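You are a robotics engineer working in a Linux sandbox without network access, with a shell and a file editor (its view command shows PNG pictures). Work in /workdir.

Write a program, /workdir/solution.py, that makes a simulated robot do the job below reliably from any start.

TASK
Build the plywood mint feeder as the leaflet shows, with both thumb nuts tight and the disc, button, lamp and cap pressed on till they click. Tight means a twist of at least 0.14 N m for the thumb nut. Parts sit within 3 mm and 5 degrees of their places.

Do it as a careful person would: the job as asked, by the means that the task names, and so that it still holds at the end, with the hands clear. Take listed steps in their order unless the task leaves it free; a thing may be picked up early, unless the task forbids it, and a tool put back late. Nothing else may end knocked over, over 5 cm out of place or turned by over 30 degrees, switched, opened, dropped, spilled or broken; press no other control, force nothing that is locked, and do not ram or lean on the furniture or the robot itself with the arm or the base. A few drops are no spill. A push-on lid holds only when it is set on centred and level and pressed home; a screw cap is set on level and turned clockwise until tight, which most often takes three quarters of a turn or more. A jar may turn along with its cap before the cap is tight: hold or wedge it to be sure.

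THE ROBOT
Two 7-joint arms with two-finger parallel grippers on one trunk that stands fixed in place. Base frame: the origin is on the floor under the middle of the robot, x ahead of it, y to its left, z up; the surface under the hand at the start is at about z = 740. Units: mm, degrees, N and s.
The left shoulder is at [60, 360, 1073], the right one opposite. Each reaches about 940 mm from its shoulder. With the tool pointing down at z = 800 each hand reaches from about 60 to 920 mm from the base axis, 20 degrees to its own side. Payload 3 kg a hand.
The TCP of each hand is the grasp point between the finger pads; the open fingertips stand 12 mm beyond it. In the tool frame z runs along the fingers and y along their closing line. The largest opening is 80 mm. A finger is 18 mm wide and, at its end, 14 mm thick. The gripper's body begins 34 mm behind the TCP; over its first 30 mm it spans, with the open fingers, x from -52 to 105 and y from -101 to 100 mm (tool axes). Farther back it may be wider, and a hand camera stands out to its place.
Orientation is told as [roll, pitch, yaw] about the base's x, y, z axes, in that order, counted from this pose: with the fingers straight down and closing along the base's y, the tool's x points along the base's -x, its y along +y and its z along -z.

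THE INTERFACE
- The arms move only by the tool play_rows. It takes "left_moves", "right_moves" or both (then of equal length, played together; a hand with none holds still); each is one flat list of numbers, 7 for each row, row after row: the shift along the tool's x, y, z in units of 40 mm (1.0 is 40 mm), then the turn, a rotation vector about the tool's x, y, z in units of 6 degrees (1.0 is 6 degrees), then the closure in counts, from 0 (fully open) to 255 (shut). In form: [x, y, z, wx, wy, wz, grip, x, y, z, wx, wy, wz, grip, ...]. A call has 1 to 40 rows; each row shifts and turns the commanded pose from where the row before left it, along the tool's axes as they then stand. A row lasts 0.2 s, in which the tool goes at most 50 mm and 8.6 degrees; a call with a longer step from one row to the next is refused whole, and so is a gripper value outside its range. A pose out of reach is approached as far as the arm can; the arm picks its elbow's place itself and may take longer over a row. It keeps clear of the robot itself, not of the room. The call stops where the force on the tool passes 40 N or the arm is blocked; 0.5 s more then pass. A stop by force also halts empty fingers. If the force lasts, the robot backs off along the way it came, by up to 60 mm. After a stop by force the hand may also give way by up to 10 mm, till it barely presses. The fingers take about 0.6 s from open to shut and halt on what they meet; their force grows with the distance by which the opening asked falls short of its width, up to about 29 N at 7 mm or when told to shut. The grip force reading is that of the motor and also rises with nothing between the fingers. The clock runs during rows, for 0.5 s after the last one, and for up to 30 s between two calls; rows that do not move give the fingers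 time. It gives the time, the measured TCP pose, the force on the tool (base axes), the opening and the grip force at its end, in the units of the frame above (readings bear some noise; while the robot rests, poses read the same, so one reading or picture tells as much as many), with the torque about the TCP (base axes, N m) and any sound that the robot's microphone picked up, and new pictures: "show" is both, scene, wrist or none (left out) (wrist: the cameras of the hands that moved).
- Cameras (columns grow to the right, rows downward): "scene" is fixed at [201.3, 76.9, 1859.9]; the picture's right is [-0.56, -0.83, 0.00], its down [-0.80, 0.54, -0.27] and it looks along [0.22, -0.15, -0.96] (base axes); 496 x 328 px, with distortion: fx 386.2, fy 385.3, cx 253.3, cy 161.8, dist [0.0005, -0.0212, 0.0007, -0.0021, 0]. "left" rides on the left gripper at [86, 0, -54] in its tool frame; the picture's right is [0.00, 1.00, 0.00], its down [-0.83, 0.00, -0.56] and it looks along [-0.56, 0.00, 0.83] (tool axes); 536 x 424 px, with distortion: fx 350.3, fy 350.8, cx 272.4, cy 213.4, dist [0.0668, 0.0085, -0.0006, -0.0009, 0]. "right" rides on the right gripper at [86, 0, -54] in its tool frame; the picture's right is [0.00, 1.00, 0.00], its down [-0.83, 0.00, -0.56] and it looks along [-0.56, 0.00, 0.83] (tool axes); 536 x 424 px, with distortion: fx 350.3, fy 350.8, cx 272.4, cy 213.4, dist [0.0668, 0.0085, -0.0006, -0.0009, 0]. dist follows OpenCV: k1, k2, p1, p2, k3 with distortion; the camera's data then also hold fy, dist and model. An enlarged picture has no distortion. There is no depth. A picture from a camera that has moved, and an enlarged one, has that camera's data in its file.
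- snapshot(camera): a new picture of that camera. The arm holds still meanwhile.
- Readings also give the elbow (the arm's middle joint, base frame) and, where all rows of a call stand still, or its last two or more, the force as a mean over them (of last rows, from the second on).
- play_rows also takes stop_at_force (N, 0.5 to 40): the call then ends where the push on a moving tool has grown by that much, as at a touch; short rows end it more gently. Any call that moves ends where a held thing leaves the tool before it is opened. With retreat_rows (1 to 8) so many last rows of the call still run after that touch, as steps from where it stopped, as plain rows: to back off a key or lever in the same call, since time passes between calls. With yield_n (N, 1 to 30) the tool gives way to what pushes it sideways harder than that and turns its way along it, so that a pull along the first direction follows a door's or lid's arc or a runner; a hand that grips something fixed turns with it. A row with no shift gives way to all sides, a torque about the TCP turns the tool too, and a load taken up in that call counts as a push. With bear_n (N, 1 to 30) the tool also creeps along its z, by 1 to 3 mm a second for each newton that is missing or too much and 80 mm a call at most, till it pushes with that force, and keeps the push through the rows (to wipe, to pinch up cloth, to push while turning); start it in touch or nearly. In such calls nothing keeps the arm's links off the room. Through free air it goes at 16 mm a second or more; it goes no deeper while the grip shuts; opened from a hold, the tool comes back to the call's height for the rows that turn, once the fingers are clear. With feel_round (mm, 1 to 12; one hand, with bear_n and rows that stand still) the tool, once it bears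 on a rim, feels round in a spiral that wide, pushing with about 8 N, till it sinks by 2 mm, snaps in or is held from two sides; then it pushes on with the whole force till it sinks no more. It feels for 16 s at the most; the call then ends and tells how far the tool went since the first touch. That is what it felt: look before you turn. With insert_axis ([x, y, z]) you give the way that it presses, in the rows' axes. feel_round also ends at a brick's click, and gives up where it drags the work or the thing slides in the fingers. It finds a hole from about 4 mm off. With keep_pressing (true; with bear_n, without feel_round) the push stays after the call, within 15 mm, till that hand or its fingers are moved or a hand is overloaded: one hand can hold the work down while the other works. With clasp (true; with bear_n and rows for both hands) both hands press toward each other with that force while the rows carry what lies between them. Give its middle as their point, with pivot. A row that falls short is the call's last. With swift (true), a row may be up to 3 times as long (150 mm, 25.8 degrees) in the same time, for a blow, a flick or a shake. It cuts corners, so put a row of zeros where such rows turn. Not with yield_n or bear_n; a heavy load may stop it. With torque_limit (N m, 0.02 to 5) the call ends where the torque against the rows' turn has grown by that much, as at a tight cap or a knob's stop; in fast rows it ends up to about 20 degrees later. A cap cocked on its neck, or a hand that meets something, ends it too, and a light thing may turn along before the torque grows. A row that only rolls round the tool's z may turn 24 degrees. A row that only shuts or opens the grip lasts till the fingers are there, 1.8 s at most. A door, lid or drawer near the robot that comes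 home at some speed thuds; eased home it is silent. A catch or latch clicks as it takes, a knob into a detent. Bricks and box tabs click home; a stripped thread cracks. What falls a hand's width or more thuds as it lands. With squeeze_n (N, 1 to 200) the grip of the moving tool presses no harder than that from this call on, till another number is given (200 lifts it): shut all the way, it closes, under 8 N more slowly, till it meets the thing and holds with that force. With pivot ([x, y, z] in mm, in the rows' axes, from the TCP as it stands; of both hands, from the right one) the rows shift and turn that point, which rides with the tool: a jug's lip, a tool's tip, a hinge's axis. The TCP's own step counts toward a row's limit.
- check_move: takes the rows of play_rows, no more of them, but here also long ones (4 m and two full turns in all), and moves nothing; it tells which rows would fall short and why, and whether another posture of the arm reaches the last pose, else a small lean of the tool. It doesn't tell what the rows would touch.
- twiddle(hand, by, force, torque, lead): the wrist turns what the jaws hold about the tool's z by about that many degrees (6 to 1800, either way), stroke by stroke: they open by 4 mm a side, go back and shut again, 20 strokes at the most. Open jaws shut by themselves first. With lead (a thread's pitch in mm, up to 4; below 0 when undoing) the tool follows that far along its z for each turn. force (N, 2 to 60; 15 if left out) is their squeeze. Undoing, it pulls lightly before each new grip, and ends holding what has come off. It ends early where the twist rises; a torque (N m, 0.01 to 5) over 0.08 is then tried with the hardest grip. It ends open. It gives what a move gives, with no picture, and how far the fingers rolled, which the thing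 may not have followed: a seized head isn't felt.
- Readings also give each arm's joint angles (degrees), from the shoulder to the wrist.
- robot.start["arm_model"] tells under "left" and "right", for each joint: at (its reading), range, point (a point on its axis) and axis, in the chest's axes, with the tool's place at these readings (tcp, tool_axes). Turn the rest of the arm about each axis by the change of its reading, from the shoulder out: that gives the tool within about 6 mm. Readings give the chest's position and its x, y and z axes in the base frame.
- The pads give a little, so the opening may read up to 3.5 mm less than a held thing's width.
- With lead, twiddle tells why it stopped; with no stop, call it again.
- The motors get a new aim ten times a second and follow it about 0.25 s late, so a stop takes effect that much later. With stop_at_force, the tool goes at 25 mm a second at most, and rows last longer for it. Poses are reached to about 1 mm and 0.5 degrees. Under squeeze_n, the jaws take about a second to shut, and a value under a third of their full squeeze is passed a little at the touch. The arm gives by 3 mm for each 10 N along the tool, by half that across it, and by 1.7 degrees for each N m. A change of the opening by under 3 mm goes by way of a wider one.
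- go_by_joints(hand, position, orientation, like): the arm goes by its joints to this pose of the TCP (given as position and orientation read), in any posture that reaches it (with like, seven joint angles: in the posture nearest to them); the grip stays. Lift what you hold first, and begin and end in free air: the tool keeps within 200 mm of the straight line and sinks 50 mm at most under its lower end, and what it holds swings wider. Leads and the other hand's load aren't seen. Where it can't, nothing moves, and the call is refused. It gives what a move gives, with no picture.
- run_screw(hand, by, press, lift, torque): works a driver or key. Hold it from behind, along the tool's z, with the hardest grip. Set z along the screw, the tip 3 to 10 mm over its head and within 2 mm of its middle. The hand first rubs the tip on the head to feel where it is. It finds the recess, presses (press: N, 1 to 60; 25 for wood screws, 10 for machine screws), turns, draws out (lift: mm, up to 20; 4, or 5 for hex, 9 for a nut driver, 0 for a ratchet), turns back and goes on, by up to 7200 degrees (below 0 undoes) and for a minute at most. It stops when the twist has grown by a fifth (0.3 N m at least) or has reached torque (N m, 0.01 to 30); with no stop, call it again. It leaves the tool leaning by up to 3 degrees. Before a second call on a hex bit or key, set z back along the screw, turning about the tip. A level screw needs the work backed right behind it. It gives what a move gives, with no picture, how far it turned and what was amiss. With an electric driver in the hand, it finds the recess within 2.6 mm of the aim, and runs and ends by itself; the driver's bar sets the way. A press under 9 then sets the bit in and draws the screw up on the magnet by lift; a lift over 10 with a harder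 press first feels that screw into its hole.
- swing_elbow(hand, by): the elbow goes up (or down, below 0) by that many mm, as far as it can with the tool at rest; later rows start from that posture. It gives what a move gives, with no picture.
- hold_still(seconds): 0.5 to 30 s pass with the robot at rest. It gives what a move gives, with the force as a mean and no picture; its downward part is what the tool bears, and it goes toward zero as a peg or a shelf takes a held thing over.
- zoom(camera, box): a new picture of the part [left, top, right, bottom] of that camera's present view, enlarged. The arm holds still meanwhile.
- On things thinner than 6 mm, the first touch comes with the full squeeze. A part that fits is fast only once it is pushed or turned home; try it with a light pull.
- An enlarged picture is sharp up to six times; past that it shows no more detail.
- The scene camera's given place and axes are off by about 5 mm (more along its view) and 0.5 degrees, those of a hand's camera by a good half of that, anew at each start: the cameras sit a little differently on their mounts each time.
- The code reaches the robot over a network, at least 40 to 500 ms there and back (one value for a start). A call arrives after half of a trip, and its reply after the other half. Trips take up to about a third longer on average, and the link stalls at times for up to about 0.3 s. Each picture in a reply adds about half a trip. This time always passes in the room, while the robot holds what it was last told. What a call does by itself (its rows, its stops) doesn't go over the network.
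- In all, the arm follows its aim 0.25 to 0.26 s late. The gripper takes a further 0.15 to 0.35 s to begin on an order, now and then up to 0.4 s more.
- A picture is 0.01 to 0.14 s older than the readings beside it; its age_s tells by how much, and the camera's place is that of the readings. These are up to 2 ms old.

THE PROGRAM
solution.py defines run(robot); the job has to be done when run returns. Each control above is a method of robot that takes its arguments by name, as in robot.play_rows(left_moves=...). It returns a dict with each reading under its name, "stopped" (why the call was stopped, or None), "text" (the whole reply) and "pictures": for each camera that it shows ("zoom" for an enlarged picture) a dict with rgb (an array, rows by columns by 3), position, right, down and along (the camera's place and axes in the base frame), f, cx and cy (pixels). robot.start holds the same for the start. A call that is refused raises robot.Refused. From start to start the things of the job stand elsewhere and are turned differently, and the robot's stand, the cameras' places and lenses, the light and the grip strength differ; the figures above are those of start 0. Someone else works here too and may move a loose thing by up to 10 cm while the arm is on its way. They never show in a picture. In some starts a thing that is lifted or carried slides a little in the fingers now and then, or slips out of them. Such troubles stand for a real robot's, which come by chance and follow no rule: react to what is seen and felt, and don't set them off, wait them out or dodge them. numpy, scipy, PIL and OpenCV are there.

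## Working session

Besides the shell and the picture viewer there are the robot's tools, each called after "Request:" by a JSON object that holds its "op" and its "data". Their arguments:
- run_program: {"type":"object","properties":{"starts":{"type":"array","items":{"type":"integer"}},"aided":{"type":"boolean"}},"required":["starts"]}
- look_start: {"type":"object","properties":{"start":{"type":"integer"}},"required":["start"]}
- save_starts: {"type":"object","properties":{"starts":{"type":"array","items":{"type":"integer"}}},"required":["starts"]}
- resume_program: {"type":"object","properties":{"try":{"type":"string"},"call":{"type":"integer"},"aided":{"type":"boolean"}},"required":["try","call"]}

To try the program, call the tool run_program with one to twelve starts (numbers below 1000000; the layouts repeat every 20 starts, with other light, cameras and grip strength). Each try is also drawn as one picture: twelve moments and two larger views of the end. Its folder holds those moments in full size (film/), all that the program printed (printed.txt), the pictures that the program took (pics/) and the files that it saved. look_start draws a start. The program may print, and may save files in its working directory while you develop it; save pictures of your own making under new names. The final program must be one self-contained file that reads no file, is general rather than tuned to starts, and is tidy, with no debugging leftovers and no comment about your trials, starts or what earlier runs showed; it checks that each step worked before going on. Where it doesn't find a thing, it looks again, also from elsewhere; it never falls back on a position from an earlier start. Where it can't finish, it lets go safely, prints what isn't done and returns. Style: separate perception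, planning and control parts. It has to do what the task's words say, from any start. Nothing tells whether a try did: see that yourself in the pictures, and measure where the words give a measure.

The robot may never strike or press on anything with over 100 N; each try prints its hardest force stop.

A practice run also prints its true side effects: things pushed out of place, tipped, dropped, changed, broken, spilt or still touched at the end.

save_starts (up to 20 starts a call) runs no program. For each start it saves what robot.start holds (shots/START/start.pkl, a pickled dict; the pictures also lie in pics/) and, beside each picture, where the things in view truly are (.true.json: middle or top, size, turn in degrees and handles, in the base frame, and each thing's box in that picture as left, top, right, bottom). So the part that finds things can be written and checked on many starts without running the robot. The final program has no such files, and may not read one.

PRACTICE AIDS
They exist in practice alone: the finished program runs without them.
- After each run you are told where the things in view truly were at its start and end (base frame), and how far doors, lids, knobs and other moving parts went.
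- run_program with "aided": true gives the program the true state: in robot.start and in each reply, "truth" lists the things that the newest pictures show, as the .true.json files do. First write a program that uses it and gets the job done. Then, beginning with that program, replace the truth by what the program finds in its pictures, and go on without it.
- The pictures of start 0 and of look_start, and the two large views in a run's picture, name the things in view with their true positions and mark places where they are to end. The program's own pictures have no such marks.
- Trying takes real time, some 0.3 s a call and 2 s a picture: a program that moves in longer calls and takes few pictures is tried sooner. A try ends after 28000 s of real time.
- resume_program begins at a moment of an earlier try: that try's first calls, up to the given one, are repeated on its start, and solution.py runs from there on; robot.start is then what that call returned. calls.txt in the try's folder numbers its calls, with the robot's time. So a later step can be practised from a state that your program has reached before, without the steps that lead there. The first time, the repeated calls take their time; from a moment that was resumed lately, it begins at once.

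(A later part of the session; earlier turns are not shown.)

```bash
cd /workdir && cat src/f_planning.py
```

```text
# ======================================================================================
# Planning: reach, clearance and ways through the air
# ======================================================================================

SIGN = {"left": 1, "right": -1}
HOVER = 60.0
TABLE_GAP = 1.0
AMPLE = 2.5
# How far apart the hands keep before and after one takes a part from the other.
APART = 90.0
# The sine of the steepest slope that the fingers' closing line may have when they pick a part up.
ASKEW = 0.4


def shoulder(side):
    return np.array([60.0, 360.0 * SIGN[side], 1073.0])


def heading(T, side):
    """The hand's turn about the vertical, counted so that it stays within the wrist's range, and its lean."""
    _, _, z, w = Rotation.from_matrix((T @ DOWN)[:3, :3]).as_quat()
    yaw = np.degrees(2 * np.arctan2(z, w))
    x, y, _ = T[:3, 3] - 207 * T[:3, 2] - shoulder(side)
    middle = np.degrees(np.arctan2(y, x)) - 45 * SIGN[side]
    return np.r_[middle + wrap(yaw - middle), untwist(pose(yaw=-yaw) @ T @ DOWN)[3:5]]


def line(start, goal, side, step=45.0, bent=False):
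    """Poses, one for each row, on the way between two poses: straight, or bent round the shoulder."""
    a, b = (np.r_[T[:3, 3], heading(T, side)] for T in (start, goal))
    centre = complex(*shoulder(side)[:2])
    first, last = (complex(*v[:2]) - centre for v in (a, b))
    length = norm((b - a)[:3])
    if bent:
        length = np.hypot(abs(np.log(last / first)) * max(abs(first), abs(last)), b[2] - a[2])
    n = max(length / step, (abs(b[3] - a[3]) + norm((b - a)[4:])) / 8)
    shares = np.r_[0.4, np.ones(max(0, int(np.ceil(n - 0.8)))), 0.4] if n > 0.4 else np.ones(1)
    shares = np.cumsum(shares) / shares.sum()
    between = a + np.outer(shares, b - a)
    if bent:
        curve = centre + first * (last / first) ** shares
        between[:, :2] = np.c_[curve.real, curve.imag]
    return [pose(*v[:4]) @ twist([0, 0, 0, v[4], v[5], 0]) @ DOWN for v in between]


def posture(T, side):
    """Wrist and forearm of an arm with its elbow up, and its strain: 0 at ease, over 1 out of reach."""
    flange = T[:3, 3] - 207 * T[:3, 2] - shoulder(side)
    back = unit(-flange * [1, 1, 0])
    for _ in range(3):
        back = unit(back - (back @ T[:3, 2]) * T[:3, 2])
        wrist = flange + 88 * back
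        span = np.clip(norm(wrist), 100, 718)
        out = unit(wrist)
        along = (span ** 2 + 326.6 ** 2 - 392.7 ** 2) / (2 * span)
        elbow = along * out + np.sqrt(max(326.6 ** 2 - along ** 2, 0)) * unit(UP - out[2] * out)
        straight = unit(wrist - elbow)
        ahead = unit(out * [1, 1, 0])
        forearm = 0.978 * straight - 0.21 * unit(ahead - (ahead @ straight) * straight)
        back = -forearm
    back = unit(wrist - flange)
    bend = np.degrees(np.arccos(np.clip(forearm @ T[:3, 2], -1, 1))) * np.sign(0.05 - back @ ahead)
    roll = SIGN[side] * np.degrees(np.arctan2(back @ T[:3, 1], back @ T[:3, 0]))
    strain = max(0, (260 - norm(wrist)) / 42, (norm(wrist) - 660) / 45, (10 - bend) / 35, (bend - 140) / 25,
                 (abs(wrap(roll + 45)) - 125) / 27)
    return wrist + shoulder(side), forearm, strain


def hand_boxes(width, gap=0):
    """Boxes (x, y and the front z in the tool's frame) that enclose the hand, each going back for ever.

    With a gap, they enclose the fingers on their whole way from that opening to the width.
    """
    inner, outer = width / 2, max(width, gap) / 2
    fingers = [(-9, 9, inner, outer + 14, 12), (-10, 10, inner, outer + 20, -4), (-11, 11, inner, outer + 26, -14)]
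    body = [(-21, 21, -101, 101, -34), (-52, 0, -18, 18, -43), (70, 106, -14, 14, -46), (0, 106, -14, 14, -70),
            (-46, 46, -46, 46, -90), (-88, 88, -88, 88, -115)]
    return np.array(fingers + [(a, b, -d, -c, z) for a, b, c, d, z in fingers] + body, np.float32)


def clearance(tool, boxes, points, far, rising=False):
    """The least distance, as far as it matters, between the points and the boxes on a tool that may rise from there."""
    to_tool = np.float32(inv(tool))
    x, y, z = to_tool[:3, :3] @ np.float32(points).T + to_tool[:3, 3:]
    slopes = np.float32(rising * tool[2, :2] / tool[2, 2] if rising else (0, 0))

    def beside(value, slope, low, high, front):
        passing = value + slope * np.maximum(front - z, 0)
        share = 1 / np.hypot(1, slope)
        if slope > 0:
            return np.maximum((low - passing) * share, value - high)
        return np.maximum(low - value, (passing - high) * share)

    half = np.where(z < far - 43, np.float32(106), np.float32(21))
    near = (z < 12 + far) & (beside(x, slopes[0], -half, half, 12) < far) & (beside(y, slopes[1], -101, 101, 12) < far)
    x, y, z = x[near], y[near], z[near]
    x0, x1, y0, y1, front = boxes.T[..., None]
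    outside = beside(x, slopes[0], x0, x1, front), beside(y, slopes[1], y0, y1, front), z - front
    return float(np.sqrt(sum(np.maximum(d, 0) ** 2 for d in outside).min(initial=far ** 2)))


def lowest(tool, boxes):
    x, y, z = tool[2, :3]
    return tool[2, 3] + ((boxes[:, :2] * x).min(1) + (boxes[:, 2:4] * y).min(1) + boxes[:, 4] * z).min()


def hand_cloud():
    boxes = [*hand_boxes(80), *hand_boxes(0)[:3], (-70, 70, -70, 70, -170), (-70, 70, -70, 70, -230)]
    return np.array([(x, y, z) for x0, x1, y0, y1, z in boxes
                     for x in np.linspace(x0, x1, int((x1 - x0) / 25) + 2)
                     for y in np.linspace(y0, y1, int((y1 - y0) / 25) + 2)])


HAND_CLOUD = hand_cloud()


@functools.lru_cache(None)
def hand_surface(width, gap):
    """Points close together on the faces of the hand's boxes."""
    faces = []
    for x0, x1, y0, y1, front in hand_boxes(width, gap):
        back, step = (front - 22, 3.0) if front > -20 else (front - 70, 8.0)
        faces.append(Solid(box(x1 - x0, y1 - y0, (x0 + x1) / 2, (y0 + y1) / 2), back, front, "hand").cloud(step))
    return np.vstack(faces)


class Roof:
    """The heights above which a hand travels.

    An empty hand keeps clear of unknown things of the kit's size as well.  Once all the loose things are known,
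    a load is carried lower, with a wide berth round each of them.
    """

    CELL = 10.0
    SIZE = (200, 260)

    def __init__(self, things, table, loose=None):
        self.known = self.relief(things, table, 2)
        self.high = np.maximum(self.known, table + 90) + 20
        self.low = self.high if loose is None else np.maximum(self.known, self.relief(loose, table + 15, 6)) + 20

    def cells(self, points):
        return tuple(np.clip(np.int32((points[:, :2] + [500, 1300]) / self.CELL), 0, np.array(self.SIZE) - 1).T)

    def relief(self, things, floor, berth):
        """For each cell, the top of the highest of these things within a berth of so many cells."""
        tops = np.full(self.SIZE, floor, np.float32)
        for thing in things:
            np.maximum.at(tops, self.cells(thing.cloud), thing.cloud[:, 2])
        return cv2.dilate(tops, np.ones((2 * berth + 1, 2 * berth + 1)))

    def lift(self, tool, load=()):
        """By how much a hand with these points of a load would have to rise to be clear."""
        points = apply(tool, np.vstack([HAND_CLOUD, *load]))
        return ((self.low if load else self.high)[self.cells(points)] - points[:, 2]).max()

    def skims(self, tool, load=()):
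        """Whether a hand with these points of a load is close to a known thing."""
        points = apply(tool, np.vstack([HAND_CLOUD, *load]))
        return (self.known[self.cells(points)] + 5 > points[:, 2]).any()

    def flight(self, start, goal, side, load=()):
        """Poses, one for each row, on a way up, round the shoulder above everything, and down."""
        if norm((goal - start)[:2, 3]) < 10 and norm(untwist(inv(start) @ goal)[3:]) < 6:
            return line(start, goal, side)
        across = [start, *line(start, goal, side, 35 if load else 45, bent=True)]
        straight = np.array([T[2, 3] for T in across])
        needed = straight + [self.lift(T, load) for T in across]
        heights = np.maximum(straight, needed.max())
        if load:
            needed[[0, -1]] = np.maximum(needed, straight)[[0, -1]]
            rows = np.arange(len(across))
            slopes = needed - 30 * np.maximum(abs(rows - rows[:, None]) - 1, 0)
            heights = np.maximum(slopes.max(1), straight.min())
        across = [shifted(T, rise * UP) for T, rise in zip(across, heights - straight)]
        return line(start, across[0], side) + across[1:] + line(across[-1], goal, side)


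def parking(side, table):
    return pose(340, 640 * SIGN[side], table + 310) @ DOWN


def camera_stand(x, y, z, pitch):
    """The tool's pose that puts its camera at a place."""
    tool = pose(pitch=pitch) @ DOWN
    return shifted(tool, np.array([x, y, z]) - apply(tool, MOUNT))


def sweep_poses(table, close):
    """Pairs of poses from which the two hands see the whole table between them."""
    rows = [(600, 410, 20), (370, 410, 34)] if not close else [(560, 300, 10), (470, 300, 30), (340, 300, 34)]
    across = np.linspace(90, 470, 4 if close else 3)
    return [{"left": camera_stand(x, y, table + z, pitch), "right": camera_stand(x, y - 560, table + z, pitch)}
            for k, (x, z, pitch) in enumerate(rows) for y in across[::(-1) ** k]]


def viewpoints(point, distance, side, mount, roof, lean=20):
    """Poses, in the order of the wrist's turn, from which a hand looks at a point."""
    found = []
    for yaw in range(0, 360, 20):
        tool = pose(yaw=yaw, pitch=lean) @ DOWN
        camera = tool @ mount
        tool = shifted(tool, point - apply(camera, (0, 0, distance)))
        tool = shifted(tool, -camera[:3, 2] * max(0, roof.lift(tool)))
        if posture(tool, side)[2] < 0.5 and roof.lift(tool) < 10:
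            found.append(tool)
    return sorted(found, key=lambda tool: heading(tool, side)[0])


class Surroundings:
    """What the hand must not touch: the table and some things on it."""

    def __init__(self, things, table):
        self.table = table
        self.points = np.vstack([np.zeros((0, 3))] + [thing.cloud for thing in things])
        self.points = np.float32(self.points[self.points[:, 2] > table + 1])

    def near(self, point):
        """Only what a hand that works at this point could meet."""
        part = Surroundings([], self.table)
        radius = norm(self.points[:, :2] - point[:2], axis=1)
        height = self.points[:, 2] - self.table
        part.points = self.points[radius < np.minimum(160 + 1.5 * height, 330)]
        return part

    def room(self, tool, width, gap):
        """The clearance of a hand that comes straight down to a pose and shuts there; 0 if too near the table."""
        boxes = hand_boxes(width, gap)
        if min(lowest(tool, boxes[:6]) - TABLE_GAP, lowest(tool, boxes[6:]) - 4) < self.table:
            return 0.0
        return clearance(tool, boxes, self.points, 8.0, rising=True)

    def reach_cost(self, tool, side):
        """The price of an arm's way down to a pose; endless if it cannot, or if its forearm would touch."""
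        wrist, forearm, strain = posture(tool, side)
        if strain <= 1:
            strain = max(strain, *(posture(shifted(tool, height * UP), side)[2] for height in (HOVER, 2 * HOVER)))
        to = self.points[self.points[:, 2] > wrist[2] - 70] - wrist
        apart = norm(to - np.clip(to @ forearm, -300, 0)[:, None] * forearm, axis=1)
        if strain > 1 or (apart < 70).any():
            return np.inf
        return 2 * strain + max(0, -SIGN[side] * tool[1, 3] - 100) / 100


# ======================================================================================
# Planning: grips and transfers
# ======================================================================================

class Grip:
    """A way to hold a part: the tool's pose in the part's frame, and the width between the pads.

    For some openings of the fingers, gaps tells how much room they have beside the part.
    """

    def __init__(self, shape, T, width, depth, cost):
        self.T, self.width, self.depth, self.cost = T, width, depth, cost
        self.gaps = {}
        if clearance(T, hand_boxes(width + 1), shape, 1.0) > 0.2:
            beside = shape[apply(inv(T), shape)[:, 2] < 12]
            self.gaps = {gap: clearance(T, hand_boxes(gap)[[0, 3]], beside, 8.0)
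                         for gap in np.minimum(width + np.array([5, 8, 12]), 80)}


ANY_WAY = range(0, 180, 15)
# For each part: the middle of the grip, the headings of the closing line, the width and a price.
HOLDS = {
    "dish": [((0, 0, 13), ANY_WAY, 51.8, 0)],
    "battery": [*[((0, 1.5 + y, 13), [0], 26, abs(y) / 12) for y in (-12, 0, 12)], ((0, 0, 12), [90], 48, 3)],
    "board": [((0, 0, 6.5), [90], 44.6, 0), ((-1, 0, 1.5), [0], 70, 2), ((-28, 0, 10.5), [0], 15.8, 5),
              ((-28, 0, 7), [90], 11.8, 4)],
    "wall": [((0, 0, 63), [0], 6, 0), ((0, -32, 78), [0], 6, 1), ((0, 32, 78), [0], 6, 1)],
    "brace": [((x, 0, 22), [90], 6, abs(x) / 30) for x in (-25, 0, 25)],
    "plate": [*[((x, 0, 4.8), [90], 42.2, abs(x) / 30) for x in (-25, 0, 25)],
              *[((x, 0, 4.8), [0], 41.5, 2) for x in (-41.25, 41.25)]],
    "servo": [((0, 0, 34.5), [90], 19.6, 0), ((0, 0, 28), [0], 53, 3)],
    "deck": [((x, y, 30), [np.degrees(np.arctan2(y, x)) + turn], 4.7, abs(turn) / 20)
             for x, y in STUDS for turn in (-20, 0, 20)],
    "button": [((0, 0, 28), ANY_WAY, 15.8, 0), ((0, 0, 19.5), [0], 19.6, 3)],
    "lamp": [((0, 0, 26), ANY_WAY, 15.8, 0), ((0, 0, 19.5), [0], 19.6, 3)],
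    "disc": [((0, 0, 13), ANY_WAY, 21.9, 0)],
    "spacer": [((0, 0, 18), ANY_WAY, 12.9, 0)],
    "bridge": [*[((0, y, 4.8), [0], 40.1, abs(y) / 30) for y in (-25, 0, 25)],
               *[((0, y, 4.8), [90], 58, 1.5) for y in (-40, 40)]],
    "nut": [((0, 0, 9), ANY_WAY, 19.6, 0)],
    "tube": [((0, 0, 68), ANY_WAY, 27.9, 0)],
    "cap": [((0, 0, 7), ANY_WAY, 33.9, 0)],
}
# The same for a fallen part that one hand picks up for the other.  Without a heading, the closing line is its z.
PINCHES = {
    "dish": [((0, 0, 6), ANY_WAY, 51.8, 0)],
    "battery": [*[((0, y, 6), [0], 26, 0) for y in (-12, 0, 15)], ((0, 0, 6), [90], 48, 2),
                ((0, 0, 8.7), [None], 17.5, 2)],
    "board": [*[((x, 0, 2.5), [90], 46, abs(x) / 30) for x in (-15, 0, 15)], ((-1, 0, 1.5), [0], 70, 2)],
    "wall": [((0, 0, 39.5), [None], 61, 0), *[((0, y, 81), [90], 51.7, 1) for y in (-41.15, 41.15)],
             *[((0, y, 0), [90], 20, 3) for y in (-36, 36)], *[((0, y, 25), [0], 6, 0) for y in (-45, 45)]],
    "brace": [*[((x, 0, 15), [None], 30, abs(x) / 40) for x in (-35, -20, 20, 35)],
              *[((x, 0, 10), [90], 6, 0) for x in (-35, 35)]],
    "plate": [((x, 0, 3), headings, width, 0) for x in (-35, 35) for headings, width in (([90], 42.2), ([None], 6))],
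    "servo": [((0, 0, 8), [90], 19.6, 0), ((0, 0, 8), [0], 39.2, 1)],
    "button": [((0, 0, 4), ANY_WAY, 15.6, 0), ((0, 0, 15.6), [None], 31.2, 6)],
    "lamp": [((0, 0, 4), ANY_WAY, 15.6, 0), ((0, 0, 16), [None], 32, 6)],
    "spacer": [((0, 0, 1.5), ANY_WAY, 12.9, 0), ((0, 0, 12.5), [None], 25, 6)],
    "bridge": [((0, y, 3), headings, width, 0) for y in (-40, 40) for headings, width in (([0], 40.1), ([None], 6))],
    "nut": [((0, 0, 1.4), ANY_WAY, 12, 0), ((0, 0, 7), [None], 14, 6)],
    "tube": [((0, 0, z), ANY_WAY, 27.9, 0) for z in (9, 42)],
    "cap": [((0, 0, 4), ANY_WAY, 33.9, 0), ((0, 0, 6), [None], 11.9, 6)],
}
# Sets of ways to come at a part: the lean of the fingers, and how far aside from their middle they hold it.
STRAIGHT = ((0, 0),)
SLANTED = tuple(itertools.product((-30, -15, 15, 30), [0]))
GLANCING = tuple(itertools.product((-40, -30, -20, -10, 0, 10, 20, 30, 40), (-5.5, 5.5)))
STEEP = tuple(itertools.product((-65, -60, -55, -50, -45, 45, 50, 55, 60, 65), (-4, 0, 4)))


def usable(grips):
    return sorted((grip for grip in grips if grip.gaps), key=lambda grip: grip.cost)


@functools.lru_cache(None)
def grips(kind, manners):
    """The grips of these manners on a part that leave the fingers clear of it.

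    On flat sides, slanted fingers may also hold with their lower corners alone.
    """
    shape = Thing(kind, np.eye(4)).shape
    found = []
    for middle, headings, width, price in HOLDS[kind]:
        turns = [turn + side for turn in (headings[:1] if manners == STEEP else headings) for side in (90, 270)]
        for turn, (tilt, aside) in itertools.product(turns, manners):
            corner = [8.5 + 7 * np.tan(np.radians(abs(tilt)))] if manners == SLANTED and kind in FLAT_SIDED else []
            for depth in (3, 6, 8.5, *corner):
                T = pose(*middle, turn, tilt) @ DOWN @ pose(aside, 0, -depth)
                cost = price + min(abs(tilt), 30) / 8 + (depth - 3 + abs(aside)) / 10 + (depth > 8.5)
                found.append(Grip(shape, T, width, depth, cost))
    return usable(found)


def pinches(part):
    """The grips from above on a fallen part, whichever way it lies."""
    found, down = [], -part.T[2, :3]
    for middle, headings, width, price in PINCHES.get(part.kind, ()):
        for heading, sign in itertools.product(headings, (1, -1)):
            closing = sign * (UP if heading is None else pose(yaw=heading)[:3, 0])
            along = unit(down - (down @ closing) * closing)
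            for lean, depth in itertools.product((0, -20, 20), (6, 8.5, 10.2)) if abs(down @ closing) < ASKEW else ():
                T = frame(middle, np.c_[np.cross(closing, along), closing, along]) @ pose(pitch=lean) @ pose(z=-depth)
                found.append(Grip(part.shape, T, width, depth, price + abs(lean) / 10 + depth / 10))
    return usable(found)


class Transfer:
    """A plan: one hand takes a part by a grip, with its fingers so wide open, and brings it to a goal.

    It takes the part from where it lies, or out of the other hand at the end of a transfer that comes before.
    """

    def __init__(self, part, side, grip, gap, room, cost, goal=None, before=None):
        self.part, self.side, self.grip, self.gap = part, side, grip, gap
        self.room, self.cost, self.goal, self.before = room, cost, goal, before
        self.taken = (before.goal if before else part.T) @ grip.T

    def to(self, goal, cost=0.0):
        return Transfer(self.part, self.side, self.grip, self.gap, self.room, self.cost + cost, goal)

    def resembles(self, other):
        """At how many of its two ends this plan holds the hand much as another does."""
        ends = (self.taken, other.taken), (self.goal @ self.grip.T, other.goal @ other.grip.T)
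        own = sum(norm(untwist(inv(a) @ b)) < 25 for a, b in ends) * (self.side == other.side)
        return own + (self.before.resembles(other) if self.before else 0)


def room_cost(room):
    return 4 / room if room >= 1 else np.inf


def takings(part, choice, around):
    """The ways to take a part where it is by a choice of grips, as transfers without a goal."""
    near = around.near(part.middle)
    for grip in choice:
        tool = part.T @ grip.T
        if abs(tool[2, 1]) > ASKEW or tool[2, 2] > -0.4 or near.room(tool, grip.width, min(grip.gaps)) < 1:
            continue
        rooms = {gap: near.room(tool, grip.width, gap) for gap in grip.gaps}
        cost, gap = min((room_cost(room) + room_cost(grip.gaps[gap]) / 2, gap) for gap, room in rooms.items())
        for side in SIGN:
            total = grip.cost + cost + 10 * abs(tool[2, 1]) + near.reach_cost(tool, side)
            if total < np.inf:
                yield Transfer(part, side, grip, gap, rooms[gap], total)


def transfers(ways, goals, around):
    """The ways of taking a part that also bring it to one of the goals, the best first."""
    near = around.near(goals[0][:3, 3])
    found, known = [], {}
    for way, goal in itertools.product(ways, goals):
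        tool, width = goal @ way.grip.T, way.grip.width
        key = way.side, width, *np.round(tool[:3].ravel(), 1)
        if key not in known:
            known[key] = near.reach_cost(tool, way.side)
            known[key] += known[key] < np.inf and room_cost(near.room(tool, width, width + 6))
        if known[key] < np.inf:
            found.append(way.to(goal, known[key] + tilt_of(goal) / 4))
    return sorted(found, key=lambda transfer: transfer.cost)


def meetings(first, second, roof, table):
    """The best few poses of a part in the air at which two hands can both hold it, each with its price."""
    tools = {way.side: way.grip.T for way in (first, second)}
    across = unit(tools["right"][:3, 2] - tools["left"][:3, 2])
    ahead = unit(np.cross(across, [0.3, 0.5, 0.8]))
    between = inv(frame(first.grip.T[:3, 3], np.c_[ahead, across, np.cross(ahead, across)]))
    found = []
    for x, yaw, roll, pitch in itertools.product((420, 520), (-25, 0, 25), (-20, 0, 20), range(0, 360, 20)):
        T = pose(x, 0, table + 280, yaw, 0, roll) @ pose(pitch=pitch) @ between
        hands = {side: T @ tool for side, tool in tools.items()}
        if all(hand[2, 2] < 0.1 for hand in hands.values()):
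            strain = max(posture(hand @ pose(z=-back), side)[2] for side, hand in hands.items() for back in (0, APART))
            if strain < 1 and all(roof.lift(hand) < 0 for hand in hands.values()):
                lean = sum(hand[2, 2] + 1 for hand in hands.values())
                found.append((2 * strain + (abs(yaw) + abs(roll)) / 50 + lean, T))
    return sorted(found, key=lambda meeting: meeting[0])[:2]


def relays(part, goals, things, table):
    """The transfers in which one hand picks up a fallen part and the other takes it over to one of the goals."""
    around = Surroundings(things, table)
    firsts = sorted(takings(part, pinches(part), around), key=lambda way: way.cost)[:40]
    offered = [Transfer(part, side, grip, gap, AMPLE, grip.cost + room_cost(grip.gaps[gap]) / 2)
               for grip in grips(part.kind, STRAIGHT) + grips(part.kind, SLANTED)
               for gap in [sorted(grip.gaps)[len(grip.gaps) // 2]]
               for side in SIGN if any(way.side != side for way in firsts)]
    seconds = {}
    for way in transfers(offered, goals, around):
        seconds.setdefault((way.side, way.grip), way)
    found, roof = [], Roof(things, table)
    for first in firsts:
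        cloud = apply(first.grip.T, hand_surface(first.grip.width, first.grip.width + 8))
        pairs = []
        for second in [way for way in seconds.values() if way.side != first.side][:60]:
            room = clearance(second.grip.T, hand_boxes(second.grip.width, second.gap), cloud, 12.0)
            pairs += [(first.cost + second.cost + 20 / room, second)] if room > 2 else []
        for cost, second in sorted(pairs, key=lambda pair: pair[0])[:2] if len(found) < 80 else ():
            for price, T in meetings(first, second, roof, table):
                found.append(Transfer(part, second.side, second.grip, second.gap, first.room, cost + price,
                                      second.goal, first.to(T)))
    return sorted(found, key=lambda way: way.cost)


def rehearsal(tool, way, roof, handing_over=False):
    """A few poses along the whole of a transfer, for the arm to check."""
    path = []
    for goal, in_the_air in (way.taken, way.before), (way.goal @ way.grip.T, handing_over):
        clear = goal @ pose(z=-APART) if in_the_air else shifted(goal, HOVER * UP)
        flight = roof.flight(tool, clear, way.side)
        path += [flight[k] for k in np.unique(np.linspace(0, len(flight) - 1, 14).astype(int))] + [goal, clear]
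        tool = clear
    return path


def seatings(scene, part, step, things):
    """The transfers that bring a part to its seat among these things."""
    others = [thing for thing in things if thing is not part]
    around = Surroundings(others, scene.table.height)
    goals = [scene.goal(step, turn) for turn in step.turns]
    found = []
    for manners in (STRAIGHT, SLANTED)[:1 if step.end == "screw" else 2] if tilt_of(part.T) < 50 else ():
        if not found or found[0].cost > 5:
            found += transfers(takings(part, grips(part.kind, manners), around), goals, around)
            found.sort(key=lambda way: way.cost)
    if not found and not part.upright and part.kind in RACKED:
        return relays(part, goals, others, scene.table.height)
    return found


def feeder_before(scene, step):
    """The fixtures and the feeder as they will stand when a step is due."""
    built = [Thing(earlier.kind, scene.goal(earlier)) for earlier in STEPS[:STEPS.index(step)]]
    return [*scene.without(*scene.loose(), *scene.seats), scene.fitted("base"), *built]


def any_takings(part, around):
    """The ways to take a part by ever more awkward grips, till one of them has ample room."""
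    room = 0.0
    for manners in (STRAIGHT, SLANTED, GLANCING) * int(tilt_of(part.T) < 50) + (STEEP,) * (not part.upright):
        for way in takings(part, grips(part.kind, manners), around) if room < AMPLE else ():
            room = max(room, way.room)
            yield way


def room_later(scene, part, step):
    """How much room the hand will have to take a part when its step is due, as far as it matters."""
    room = 0.0
    for way in any_takings(part, Surroundings(feeder_before(scene, step), scene.table.height)):
        room = max(room, way.room)
        if room >= AMPLE:
            break
    return room


def free_spots(scene, part, sides):
    """Places on the bare table in reach of one of these hands and well away from everything, the nearest first."""
    table = scene.table
    cells, space = table.cells[::6, ::6].reshape(-1, 3), table.space[::6, ::6].ravel()
    size = norm(np.ptp(part.shape, axis=0)[:2]) / 2
    cells = cells[(space > size + 15) & table.holds(cells, size + 30)]
    apart = cKDTree(np.vstack([thing.cloud[:, :2] for thing in scene.without(part)])).query(cells[:, :2])[0] - size
    cost = norm(cells - part.middle, axis=1) - 4 * np.minimum(apart, 80)
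    usable = (apart > 25) & (norm((cells - scene.reference.T[:3, 3])[:, :2], axis=1) > 220)
    usable &= np.any([abs(norm((cells - shoulder(side))[:, :2], axis=1) - 500) < 160 for side in sides], axis=0)
    spots = []
    for cell in cells[usable][cost[usable].argsort()]:
        if all(norm(cell - spot) > 70 for spot in spots):
            spots.append(cell)
    return spots[:10]


def relocations(scene, part, step, things):
    """The transfers that stand a part upright on a free spot, from where it can be fitted when its step is due."""
    others = [thing for thing in things if thing is not part]
    around = Surroundings(others, scene.table.height)
    then = others if part.kind == scene.due.kind else feeder_before(scene, step)
    ways = sorted(any_takings(part, around), key=lambda way: way.cost)[:30]
    leans = [(0, 0)] if part.upright else itertools.product(range(-14, 15, 7), (0, 3))
    rests_on = [pose(z=drop - apply(pose(roll=lean), part.shape)[:, 2].min(), roll=lean) for lean, drop in leans]
    direct = free_spots(scene, part, SIGN) if ways else []
    relayed = [] if part.upright else [spot for side in SIGN for spot in free_spots(scene, part, [side])[:2]]
    for k, spot in enumerate(direct + relayed if part.kind not in RACKED else ()):
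        goals = [pose(*spot, yaw) for yaw in range(0, 360, 30)]
        if k < len(direct):
            found = transfers(ways, [goal @ rest for goal in goals for rest in rests_on], around)
        else:
            found = relays(part, goals, others, scene.table.height)
        for way in found:
            way.cost += (way.goal[2, 3] - spot[2]) / 3
        for yaw in list({round(yaw_of(way.goal)): 0 for way in found})[:1 if part.kind in ROUND else 6]:
            if seatings(scene, Thing(part.kind, pose(*spot, yaw)), step, then):
                return [way for way in found if part.kind in ROUND or round(yaw_of(way.goal)) == yaw]
    return []


def next_moves(scene, part, step, things):
    """The transfers that bring a part to its seat, or that stand it up if it needs that first."""
    return (seatings if part.upright or part.kind in RACKED else relocations)(scene, part, step, things)


def shiftings(scene, part, step):
    """The transfers that lay a fallen part down as it is, but on a free spot from where it can be taken further."""
    others = scene.without(part)
    around = Surroundings(others, scene.table.height)
    ways = sorted(takings(part, pinches(part), around), key=lambda way: way.cost)[:30]
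    rest = shifted(part.T, -np.r_[part.middle[:2], part.cloud[:, 2].min()])
    for spot, yaw in itertools.product(free_spots(scene, part, SIGN)[:4] if ways else (), range(0, 360, 90)):
        goal = pose(*spot, yaw) @ rest
        found = transfers(ways, [goal], around)
        if found and next_moves(scene, Thing(part.kind, goal), step, others):
            return found
    return []


def blockers(scene, part, step):
    """The fewest loose parts that have to go for a part to be brought to its seat, or stood up."""
    def free(*gone):
        return next_moves(scene, part, step, scene.without(*gone))

    def distance(other):
        return min(norm(other.cloud - point, axis=1).min() for point in (part.middle, scene.goal(step)[:3, 3]))

    near = sorted((other for other in scene.loose() if other is not part and other.kind not in RACKED
                   and distance(other) < 160), key=distance)
    if not near or not free(*near):
        return []
    for other in near[::-1]:
        if free(*(each for each in near if each is not other)):
            near.remove(other)
    return near
```

```bash
cd /workdir && cat src/h_task.py
```

```text
# ======================================================================================
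# The job
# ======================================================================================

TABLE_ABOUT = 740.0
# Stations round a point: the share of the wrist's turn, the camera's distance and the hand's lean.
CALIBRATING = (0.1, 300, 20), (0.4, 220, 5), (0.65, 300, 10), (0.9, 220, 20)
LOCATING = (0.15, 230, 10), (0.5, 230, 20), (0.85, 230, 10)


class Failure(Exception):
    """The job cannot be taken any further."""


class Builder:
    """Takes the steps of the leaflet, and takes up afresh any that goes wrong.

    It keeps in mind the transfers that were spoilt by a mishap, the nuts that are on but still slack,
    the parts that will stay within reach as the feeder grows, and whether it has just found no way on.
    """

    def __init__(self, robot):
        readings = dict(robot.start)
        self.hands = {side: Hand(robot, side, readings) for side in SIGN}
        self.scene = None
        self.spoilt = []
        self.slack = set()
        self.within_reach = set()
        self.puzzled = False

    # Getting about

    @property
    def table(self):
        return self.scene.table.height if self.scene else TABLE_ABOUT

    def roof(self):
        if not self.scene:
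            return Roof([], self.table)
        things = self.scene.without(*(hand.load.part for hand in self.hands.values() if hand.load))
        loose = [part for part in self.scene.loose() if part in things and not (part.kind in RACKED and part.upright)]
        return Roof(things, self.table, None if self.scene.missing() else loose)

    def park(self, *hands):
        for hand in hands:
            if SIGN[hand.side] * hand.tool[1, 3] < 600 or hand.tool[2, 3] < self.table + 250:
                hand.fly(parking(hand.side, self.table), self.roof())

    def give_way_to(self, hand):
        self.park(*(other for other in self.hands.values() if other is not hand))

    def fly(self, hand, goal, gap=80.0):
        self.give_way_to(hand)
        hand.fly(goal, self.roof(), gap)

    # Looking

    def sweep(self, close=False):
        hands = list(self.hands.values())
        return [view for goals in sweep_poses(self.table, close) for view in look_together(hands, goals, self.roof())]

    def best_viewpoint(self, point, distance, hands):
        def effort(choice):
            hand, tool = choice
            return norm(untwist(inv(hand.tool) @ tool) * [1, 1, 1, 5, 5, 5]) + 600 * posture(tool, hand.side)[2]

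        roof = self.roof()
        choices = [(hand, tool) for hand in hands
                   for tool in viewpoints(point, distance, hand.side, hand.camera.mount, roof)]
        return min(choices, key=effort, default=(None, None))

    def closer(self, point, distance=230, hand=None):
        """A view of a point from above, in a list that is empty if no hand can give one."""
        hand, tool = self.best_viewpoint(point, distance, [hand] if hand else self.hands.values())
        if not hand:
            return []
        self.fly(hand, tool)
        return [hand.look()]

    def views_round(self, point, hand, stations):
        """Views of a point, each from a share of the wrist's turn, from a distance and with a lean."""
        views = []
        for share, distance, lean in stations:
            tools = viewpoints(point, distance, hand.side, hand.camera.mount, self.roof(), lean)
            if tools:
                share = 1 - share if hand.side == "left" else share
                self.fly(hand, tools[int(share * len(tools))])
                views.append(hand.look())
        return views

    def get_bearings(self):
        """Surveys the table, calibrates the cameras on the base and the deck, and finds all the parts."""
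        views = self.sweep()
        for hand in self.hands.values():
            balance(hand.camera, [view for view in views if view.camera is hand.camera])
        self.scene = Scene(Table(views, self.table))
        self.scene.sketch(views)
        base = self.scene.fitted("base")
        if not base:
            raise Failure("the base is not to be seen")
        close = [view for hand in self.hands.values() for view in self.views_round(base.middle, hand, CALIBRATING)]
        calibrate([(thing, view) for thing in (base, *self.scene.of("deck")) for view in views + close
                   if view.inside(view.project(thing.middle), 40)], self.scene.things)
        leaflets = self.scene.of("leaflet")
        self.scene = Scene(Table(views, base.T[2, 3]))
        for leaflet in leaflets:
            fit(leaflet, views, [], (4, 4, 0, 0, 0, 1.5))
            self.scene.things.append(leaflet)
        self.scene.take_stock(views + close[1::4], self.closer)
        if self.scene.missing():
            self.park(*self.hands.values())
            self.scene.take_stock(views + self.sweep(close=True), self.closer)
        if not self.scene.fitted("base"):
            raise Failure("the base is not to be seen")

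    def survey(self, kind):
        """Looks over the whole table again, from nearer by if a part of this kind stays missing."""
        for close in (False, True):
            if kind in self.scene.missing():
                self.find_feeder()
                self.park(*self.hands.values())
                self.scene.take_stock(self.sweep(close), self.closer)

    def find_feeder(self, hand=None):
        """Looks for the feeder from ever farther off."""
        for distance in (330, 430):
            if self.scene.seek_feeder(self.closer(self.scene.reference.middle, distance, hand)):
                return
        raise Failure("the feeder is not to be seen")

    def seek(self, part, near):
        """Looks for a part that has fallen or been moved: near a point, over its seat and all over the table."""
        scene = self.scene
        self.within_reach.discard(part)
        wide = self.closer(near, 400)
        places = scene.glimpse(part, wide, near) + [Thing(part.kind, T).middle for T in scene.over_seat(part)[:1]]
        if any(self.look_round(part, place) for place in places):
            return
        others = scene.of(part.kind)
        scene.things.remove(part)
        self.survey(part.kind)
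        for found in set(scene.of(part.kind)) - set(others):
            self.look_round(found, found.middle)
        if part.kind in scene.missing():
            wide += self.closer(scene.reference.middle, 330)
            if any(self.look_round(part, place, LENIENT) for place in scene.oddities(part, wide, near)):
                scene.things.append(part)

    def look_round(self, part, point, leniency=0.0):
        """Finds how a part lies near a point, from three sides; tells whether it is there."""
        hand, _ = self.best_viewpoint(point, 230, self.hands.values())
        views = self.views_round(point, hand, LOCATING) if hand else []
        for view in views[:1]:
            self.scene.sight_feeder(view, 0.7)
        return len(views) > 1 and self.scene.locate(part, views, point, leniency)

    # Handling

    def can_follow(self, way, handing_over=False):
        hand = self.hands[way.side]
        if way.before and not self.can_follow(way.before, True):
            return False
        self.park(*(self.hands.values() if way.before or handing_over else ()))
        self.give_way_to(hand)
        return hand.can_follow(rehearsal(hand.aim, way, self.roof(), handing_over))

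    def feasible(self, ways):
        """The best of some transfers that the arms can follow; those like earlier mishaps come last."""
        for _ in range(8 if ways else 0):
            way = min(ways[:400], key=lambda way: way.cost + 4 * sum(map(way.resembles, self.spoilt)))
            if self.can_follow(way):
                return way
            self.spoilt += [way, way.before] if way.before else [way]
        return None

    def take(self, way):
        """Checks a part's place from above and picks it up; returns the hand that holds it."""
        hand, part = self.hands[way.side], way.part
        if way.before:
            return self.hand_over(self.take(way.before), hand, way)
        self.spoilt.append(way)
        self.fly(hand, shifted(way.taken, HOVER * UP), way.gap)
        self.spoilt.pop()
        if not self.scene.sight(part, hand.look(), 110):
            self.seek(part, part.middle)
            raise Setback(f"the {part.kind} is not where it was")
        off = untwist(inv(way.taken) @ part.T @ way.grip.T)
        if norm(off[:3]) > 4 or norm(off[3:]) > 6:
            raise Setback(f"the {part.kind} does not lie as it was first seen")
        self.spoilt.append(way)
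        self.puzzled = False
        try:
            hand.grasp(part, way.grip, self.table)
        except Obstruction:
            self.scene.mark_bumps(hand.tool, hand.width)
            raise
        return hand

    def hand_over(self, giver, taker, way):
        self.spoilt.append(way)
        self.hover(giver, giver.load.origin, 0)
        self.fly(giver, way.before.goal @ inv(giver.load.T))
        taker.fly(way.taken @ pose(z=-APART), self.roof(), way.gap)
        taker.take_over(giver, way.grip)
        return taker

    def hover(self, hand, goal, entry, doubtful=False):
        """Holds the load above a goal and measures how it sits in the hand."""
        load = hand.load
        self.fly(hand, shifted(goal @ inv(load.T), max(55, entry + 20) * UP))
        view = hand.look(apply(hand.tool, load.cloud))
        if self.scene.sight_held(load.part, view, doubtful) < PLAUSIBLE:
            raise Setback(f"the {load.part.kind} does not show in the hand as it should")
        load.T = inv(view.tool) @ load.part.T

    def set_down(self, hand, goal):
        part = hand.load.part
        self.hover(hand, goal, 0)
        hand.insert(goal, 12, (6,))
        hand.release()
        part.T = goal

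    def relocate(self, way):
        self.set_down(self.take(way), way.goal)
        way.part.T = pose(*way.goal[:2, 3], self.table, yaw_of(way.goal))
        self.spoilt.remove(way)

    def seat(self, hand, step, turn):
        """Puts the load in its place on the feeder."""
        scene = self.scene
        for attempt in range(4):
            self.hover(hand, scene.goal(step, turn), step.entry, attempt > 0)
            if not scene.sight_feeder(hand.look(), SURE):
                self.find_feeder(hand)
                self.hover(hand, scene.goal(step, turn), step.entry)
                scene.sight_feeder(hand.look(), PLAUSIBLE)
            thread = THREAD * (step.end == "screw")
            goal = shifted(scene.goal(step, turn), thread * UP)
            if hand.insert(goal, step.entry - thread, step.pushes, step.end == "click", step.ledge):
                return
            hand.rise(step.entry + 5, stop_at_force=12)
            if step.kind == "brace" and not scene.fitted("brace"):
                self.check_walls(hand)
        raise Setback(f"the {step.kind} does not go home")

    def check_walls(self, hand):
        """Takes up a wall afresh that a brace has drawn out of the base."""
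        view = hand.look()
        for wall in self.scene.of("wall"):
            if not self.in_place(wall, view):
                self.let_go(hand)
                self.confirm(wall, hand)
                raise Setback("the walls had to be looked at")

    def confirm(self, part, hand):
        """Takes a closer look at a part that has been fitted, and looks for it if it is not in its place."""
        if not any(self.in_place(part, view) for view in self.closer(part.middle, 200, hand)):
            del self.scene.seats[part]
            self.seek(part, part.middle)
            raise Setback(f"the {part.kind} does not show in its place")

    def assemble(self, way, step):
        """Takes a part, fits it, lets it go and checks that it shows in its place."""
        scene, part = self.scene, way.part
        turn = yaw_of(inv(scene.goal(step)) @ way.goal)
        hand = self.take(way)
        self.seat(hand, step, turn)
        part.T = scene.goal(step, turn)
        scene.seats[part] = step.seat @ pose(yaw=turn)
        if step.end == "screw":
            self.slack.add(part)
            if hand.screw(part.T):
                self.slack.remove(part)
        hand.release()
        if not self.in_place(part, hand.look()):
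            if step.end == "rest":
                self.confirm(part, hand)
            elif not any(self.in_place(part, view) for view in self.closer(part.middle, 200, hand)):
                print(f"The {part.kind} went home by sound and touch, but does not show clearly in its place.")
        self.spoilt.clear()
        scene.forget_bumps()

    def in_place(self, part, view):
        self.scene.sight_feeder(view, SURE)
        return self.scene.sight_fitted(part, view)

    def let_go(self, hand):
        """Frees a hand: a loose part goes back to where it came from, or else down onto what is below."""
        load = hand.load
        if hand.holding and load.part not in self.scene.seats:
            try:
                return self.set_down(hand, load.origin)
            except Setback:
                with contextlib.suppress(Setback):
                    if hand.holding:
                        hand.rise(self.table - hand.tool[2, 3], stop_at_force=4)
        fallen = load and not (hand.holding and load.part in self.scene.seats)
        if load or hand.closure:
            hand.load = load if hand.holding else None
            hand.release()
        if fallen:
            self.scene.seats.pop(load.part, None)
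            back = load.origin[:3, 3] - hand.tool[:3, 3]
            near = hand.tool[:3, 3] + unit(back) * min(norm(back) / 2, 110)
            self.seek(load.part, np.r_[near[:2], self.table + 20])

    # Choosing what to do

    def look_ahead(self, step):
        """Moves any part that the growing feeder would put out of the hand's reach."""
        for later in {later.kind: later for later in STEPS[STEPS.index(step) + 1:]}.values():
            for part in set(self.scene.loose(later.kind)) - self.within_reach:
                room = room_later(self.scene, part, later)
                ways = relocations(self.scene, part, later, self.scene.things) if room < AMPLE else []
                way = self.feasible([way for way in ways if way.room > room + 0.5])
                if way:
                    self.relocate(way)
                if room >= AMPLE:
                    self.within_reach.add(part)

    def make_way(self, parts, step):
        """Stands a part up, or moves what is in its way, or moves it to where another grip is possible.

        If none of these can be done, it takes one more look at the part before it gives up.
        """
        scene = self.scene
        for part in parts:
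            standing_up = not part.upright and relocations(scene, part, step, scene.things)
            others = [] if standing_up else blockers(scene, part, step)
            for moved in (*others, part):
                due = step if moved is part else next(later for later in STEPS if later.kind == moved.kind)
                way = self.feasible(relocations(scene, moved, due, scene.things))
                if way:
                    return self.relocate(way)
            way = not part.upright and self.feasible(shiftings(scene, part, step))
            if way:
                self.set_down(self.take(way), way.goal)
                return self.seek(part, part.middle)
        if self.puzzled:
            raise Failure(f"no grip brings the {step.kind} to its place")
        for part in parts:
            self.seek(part, part.middle)
        self.puzzled = True

    def attempt(self, step):
        """Takes one step, or one move towards it."""
        scene = self.scene
        self.look_ahead(step)
        if not scene.loose(step.kind):
            self.survey(step.kind)
        parts = scene.loose(step.kind)
        if not parts:
            raise Failure(f"the {step.kind} is not to be found")
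        ways = [way for part in parts for way in seatings(scene, part, step, scene.things)]
        way = self.feasible(sorted(ways, key=lambda way: way.cost))
        if way:
            self.assemble(way, step)
        elif scene.of("bump"):
            scene.forget_bumps()
        else:
            self.make_way(parts, step)

    def build(self):
        """Goes on with the step that is due till none is left."""
        attempts, troubled = collections.Counter(), False
        while step := self.scene.due:
            attempts[step] += 1
            if attempts[step] > 12:
                raise Failure(f"the {step.kind} could not be fitted")
            try:
                for hand in self.hands.values() if troubled else ():
                    self.let_go(hand)
                troubled = False
                self.attempt(self.scene.due)
            except Setback as setback:
                print(f"Taking up the {step.kind} again: {setback}.")
                troubled = True

    def withdraw(self):
        """Frees both hands and takes them clear."""
        for hand in self.hands.values():
            try:
                self.let_go(hand)
                self.park(hand)
            except (Setback, Failure) as trouble:
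                print(f"While withdrawing: {trouble}.")


def run(robot):
    builder = Builder(robot)
    try:
        builder.get_bearings()
        builder.build()
        print("The feeder is put together, but a thumb nut is not tight." if builder.slack else "The feeder is built.")
    except (Failure, Setback, robot.Refused) as trouble:
        left = builder.scene.steps_left() if builder.scene else STEPS
        print(f"Stopped: {trouble}.  Not done: {', '.join(step.kind for step in left)}.")
    builder.withdraw()
```

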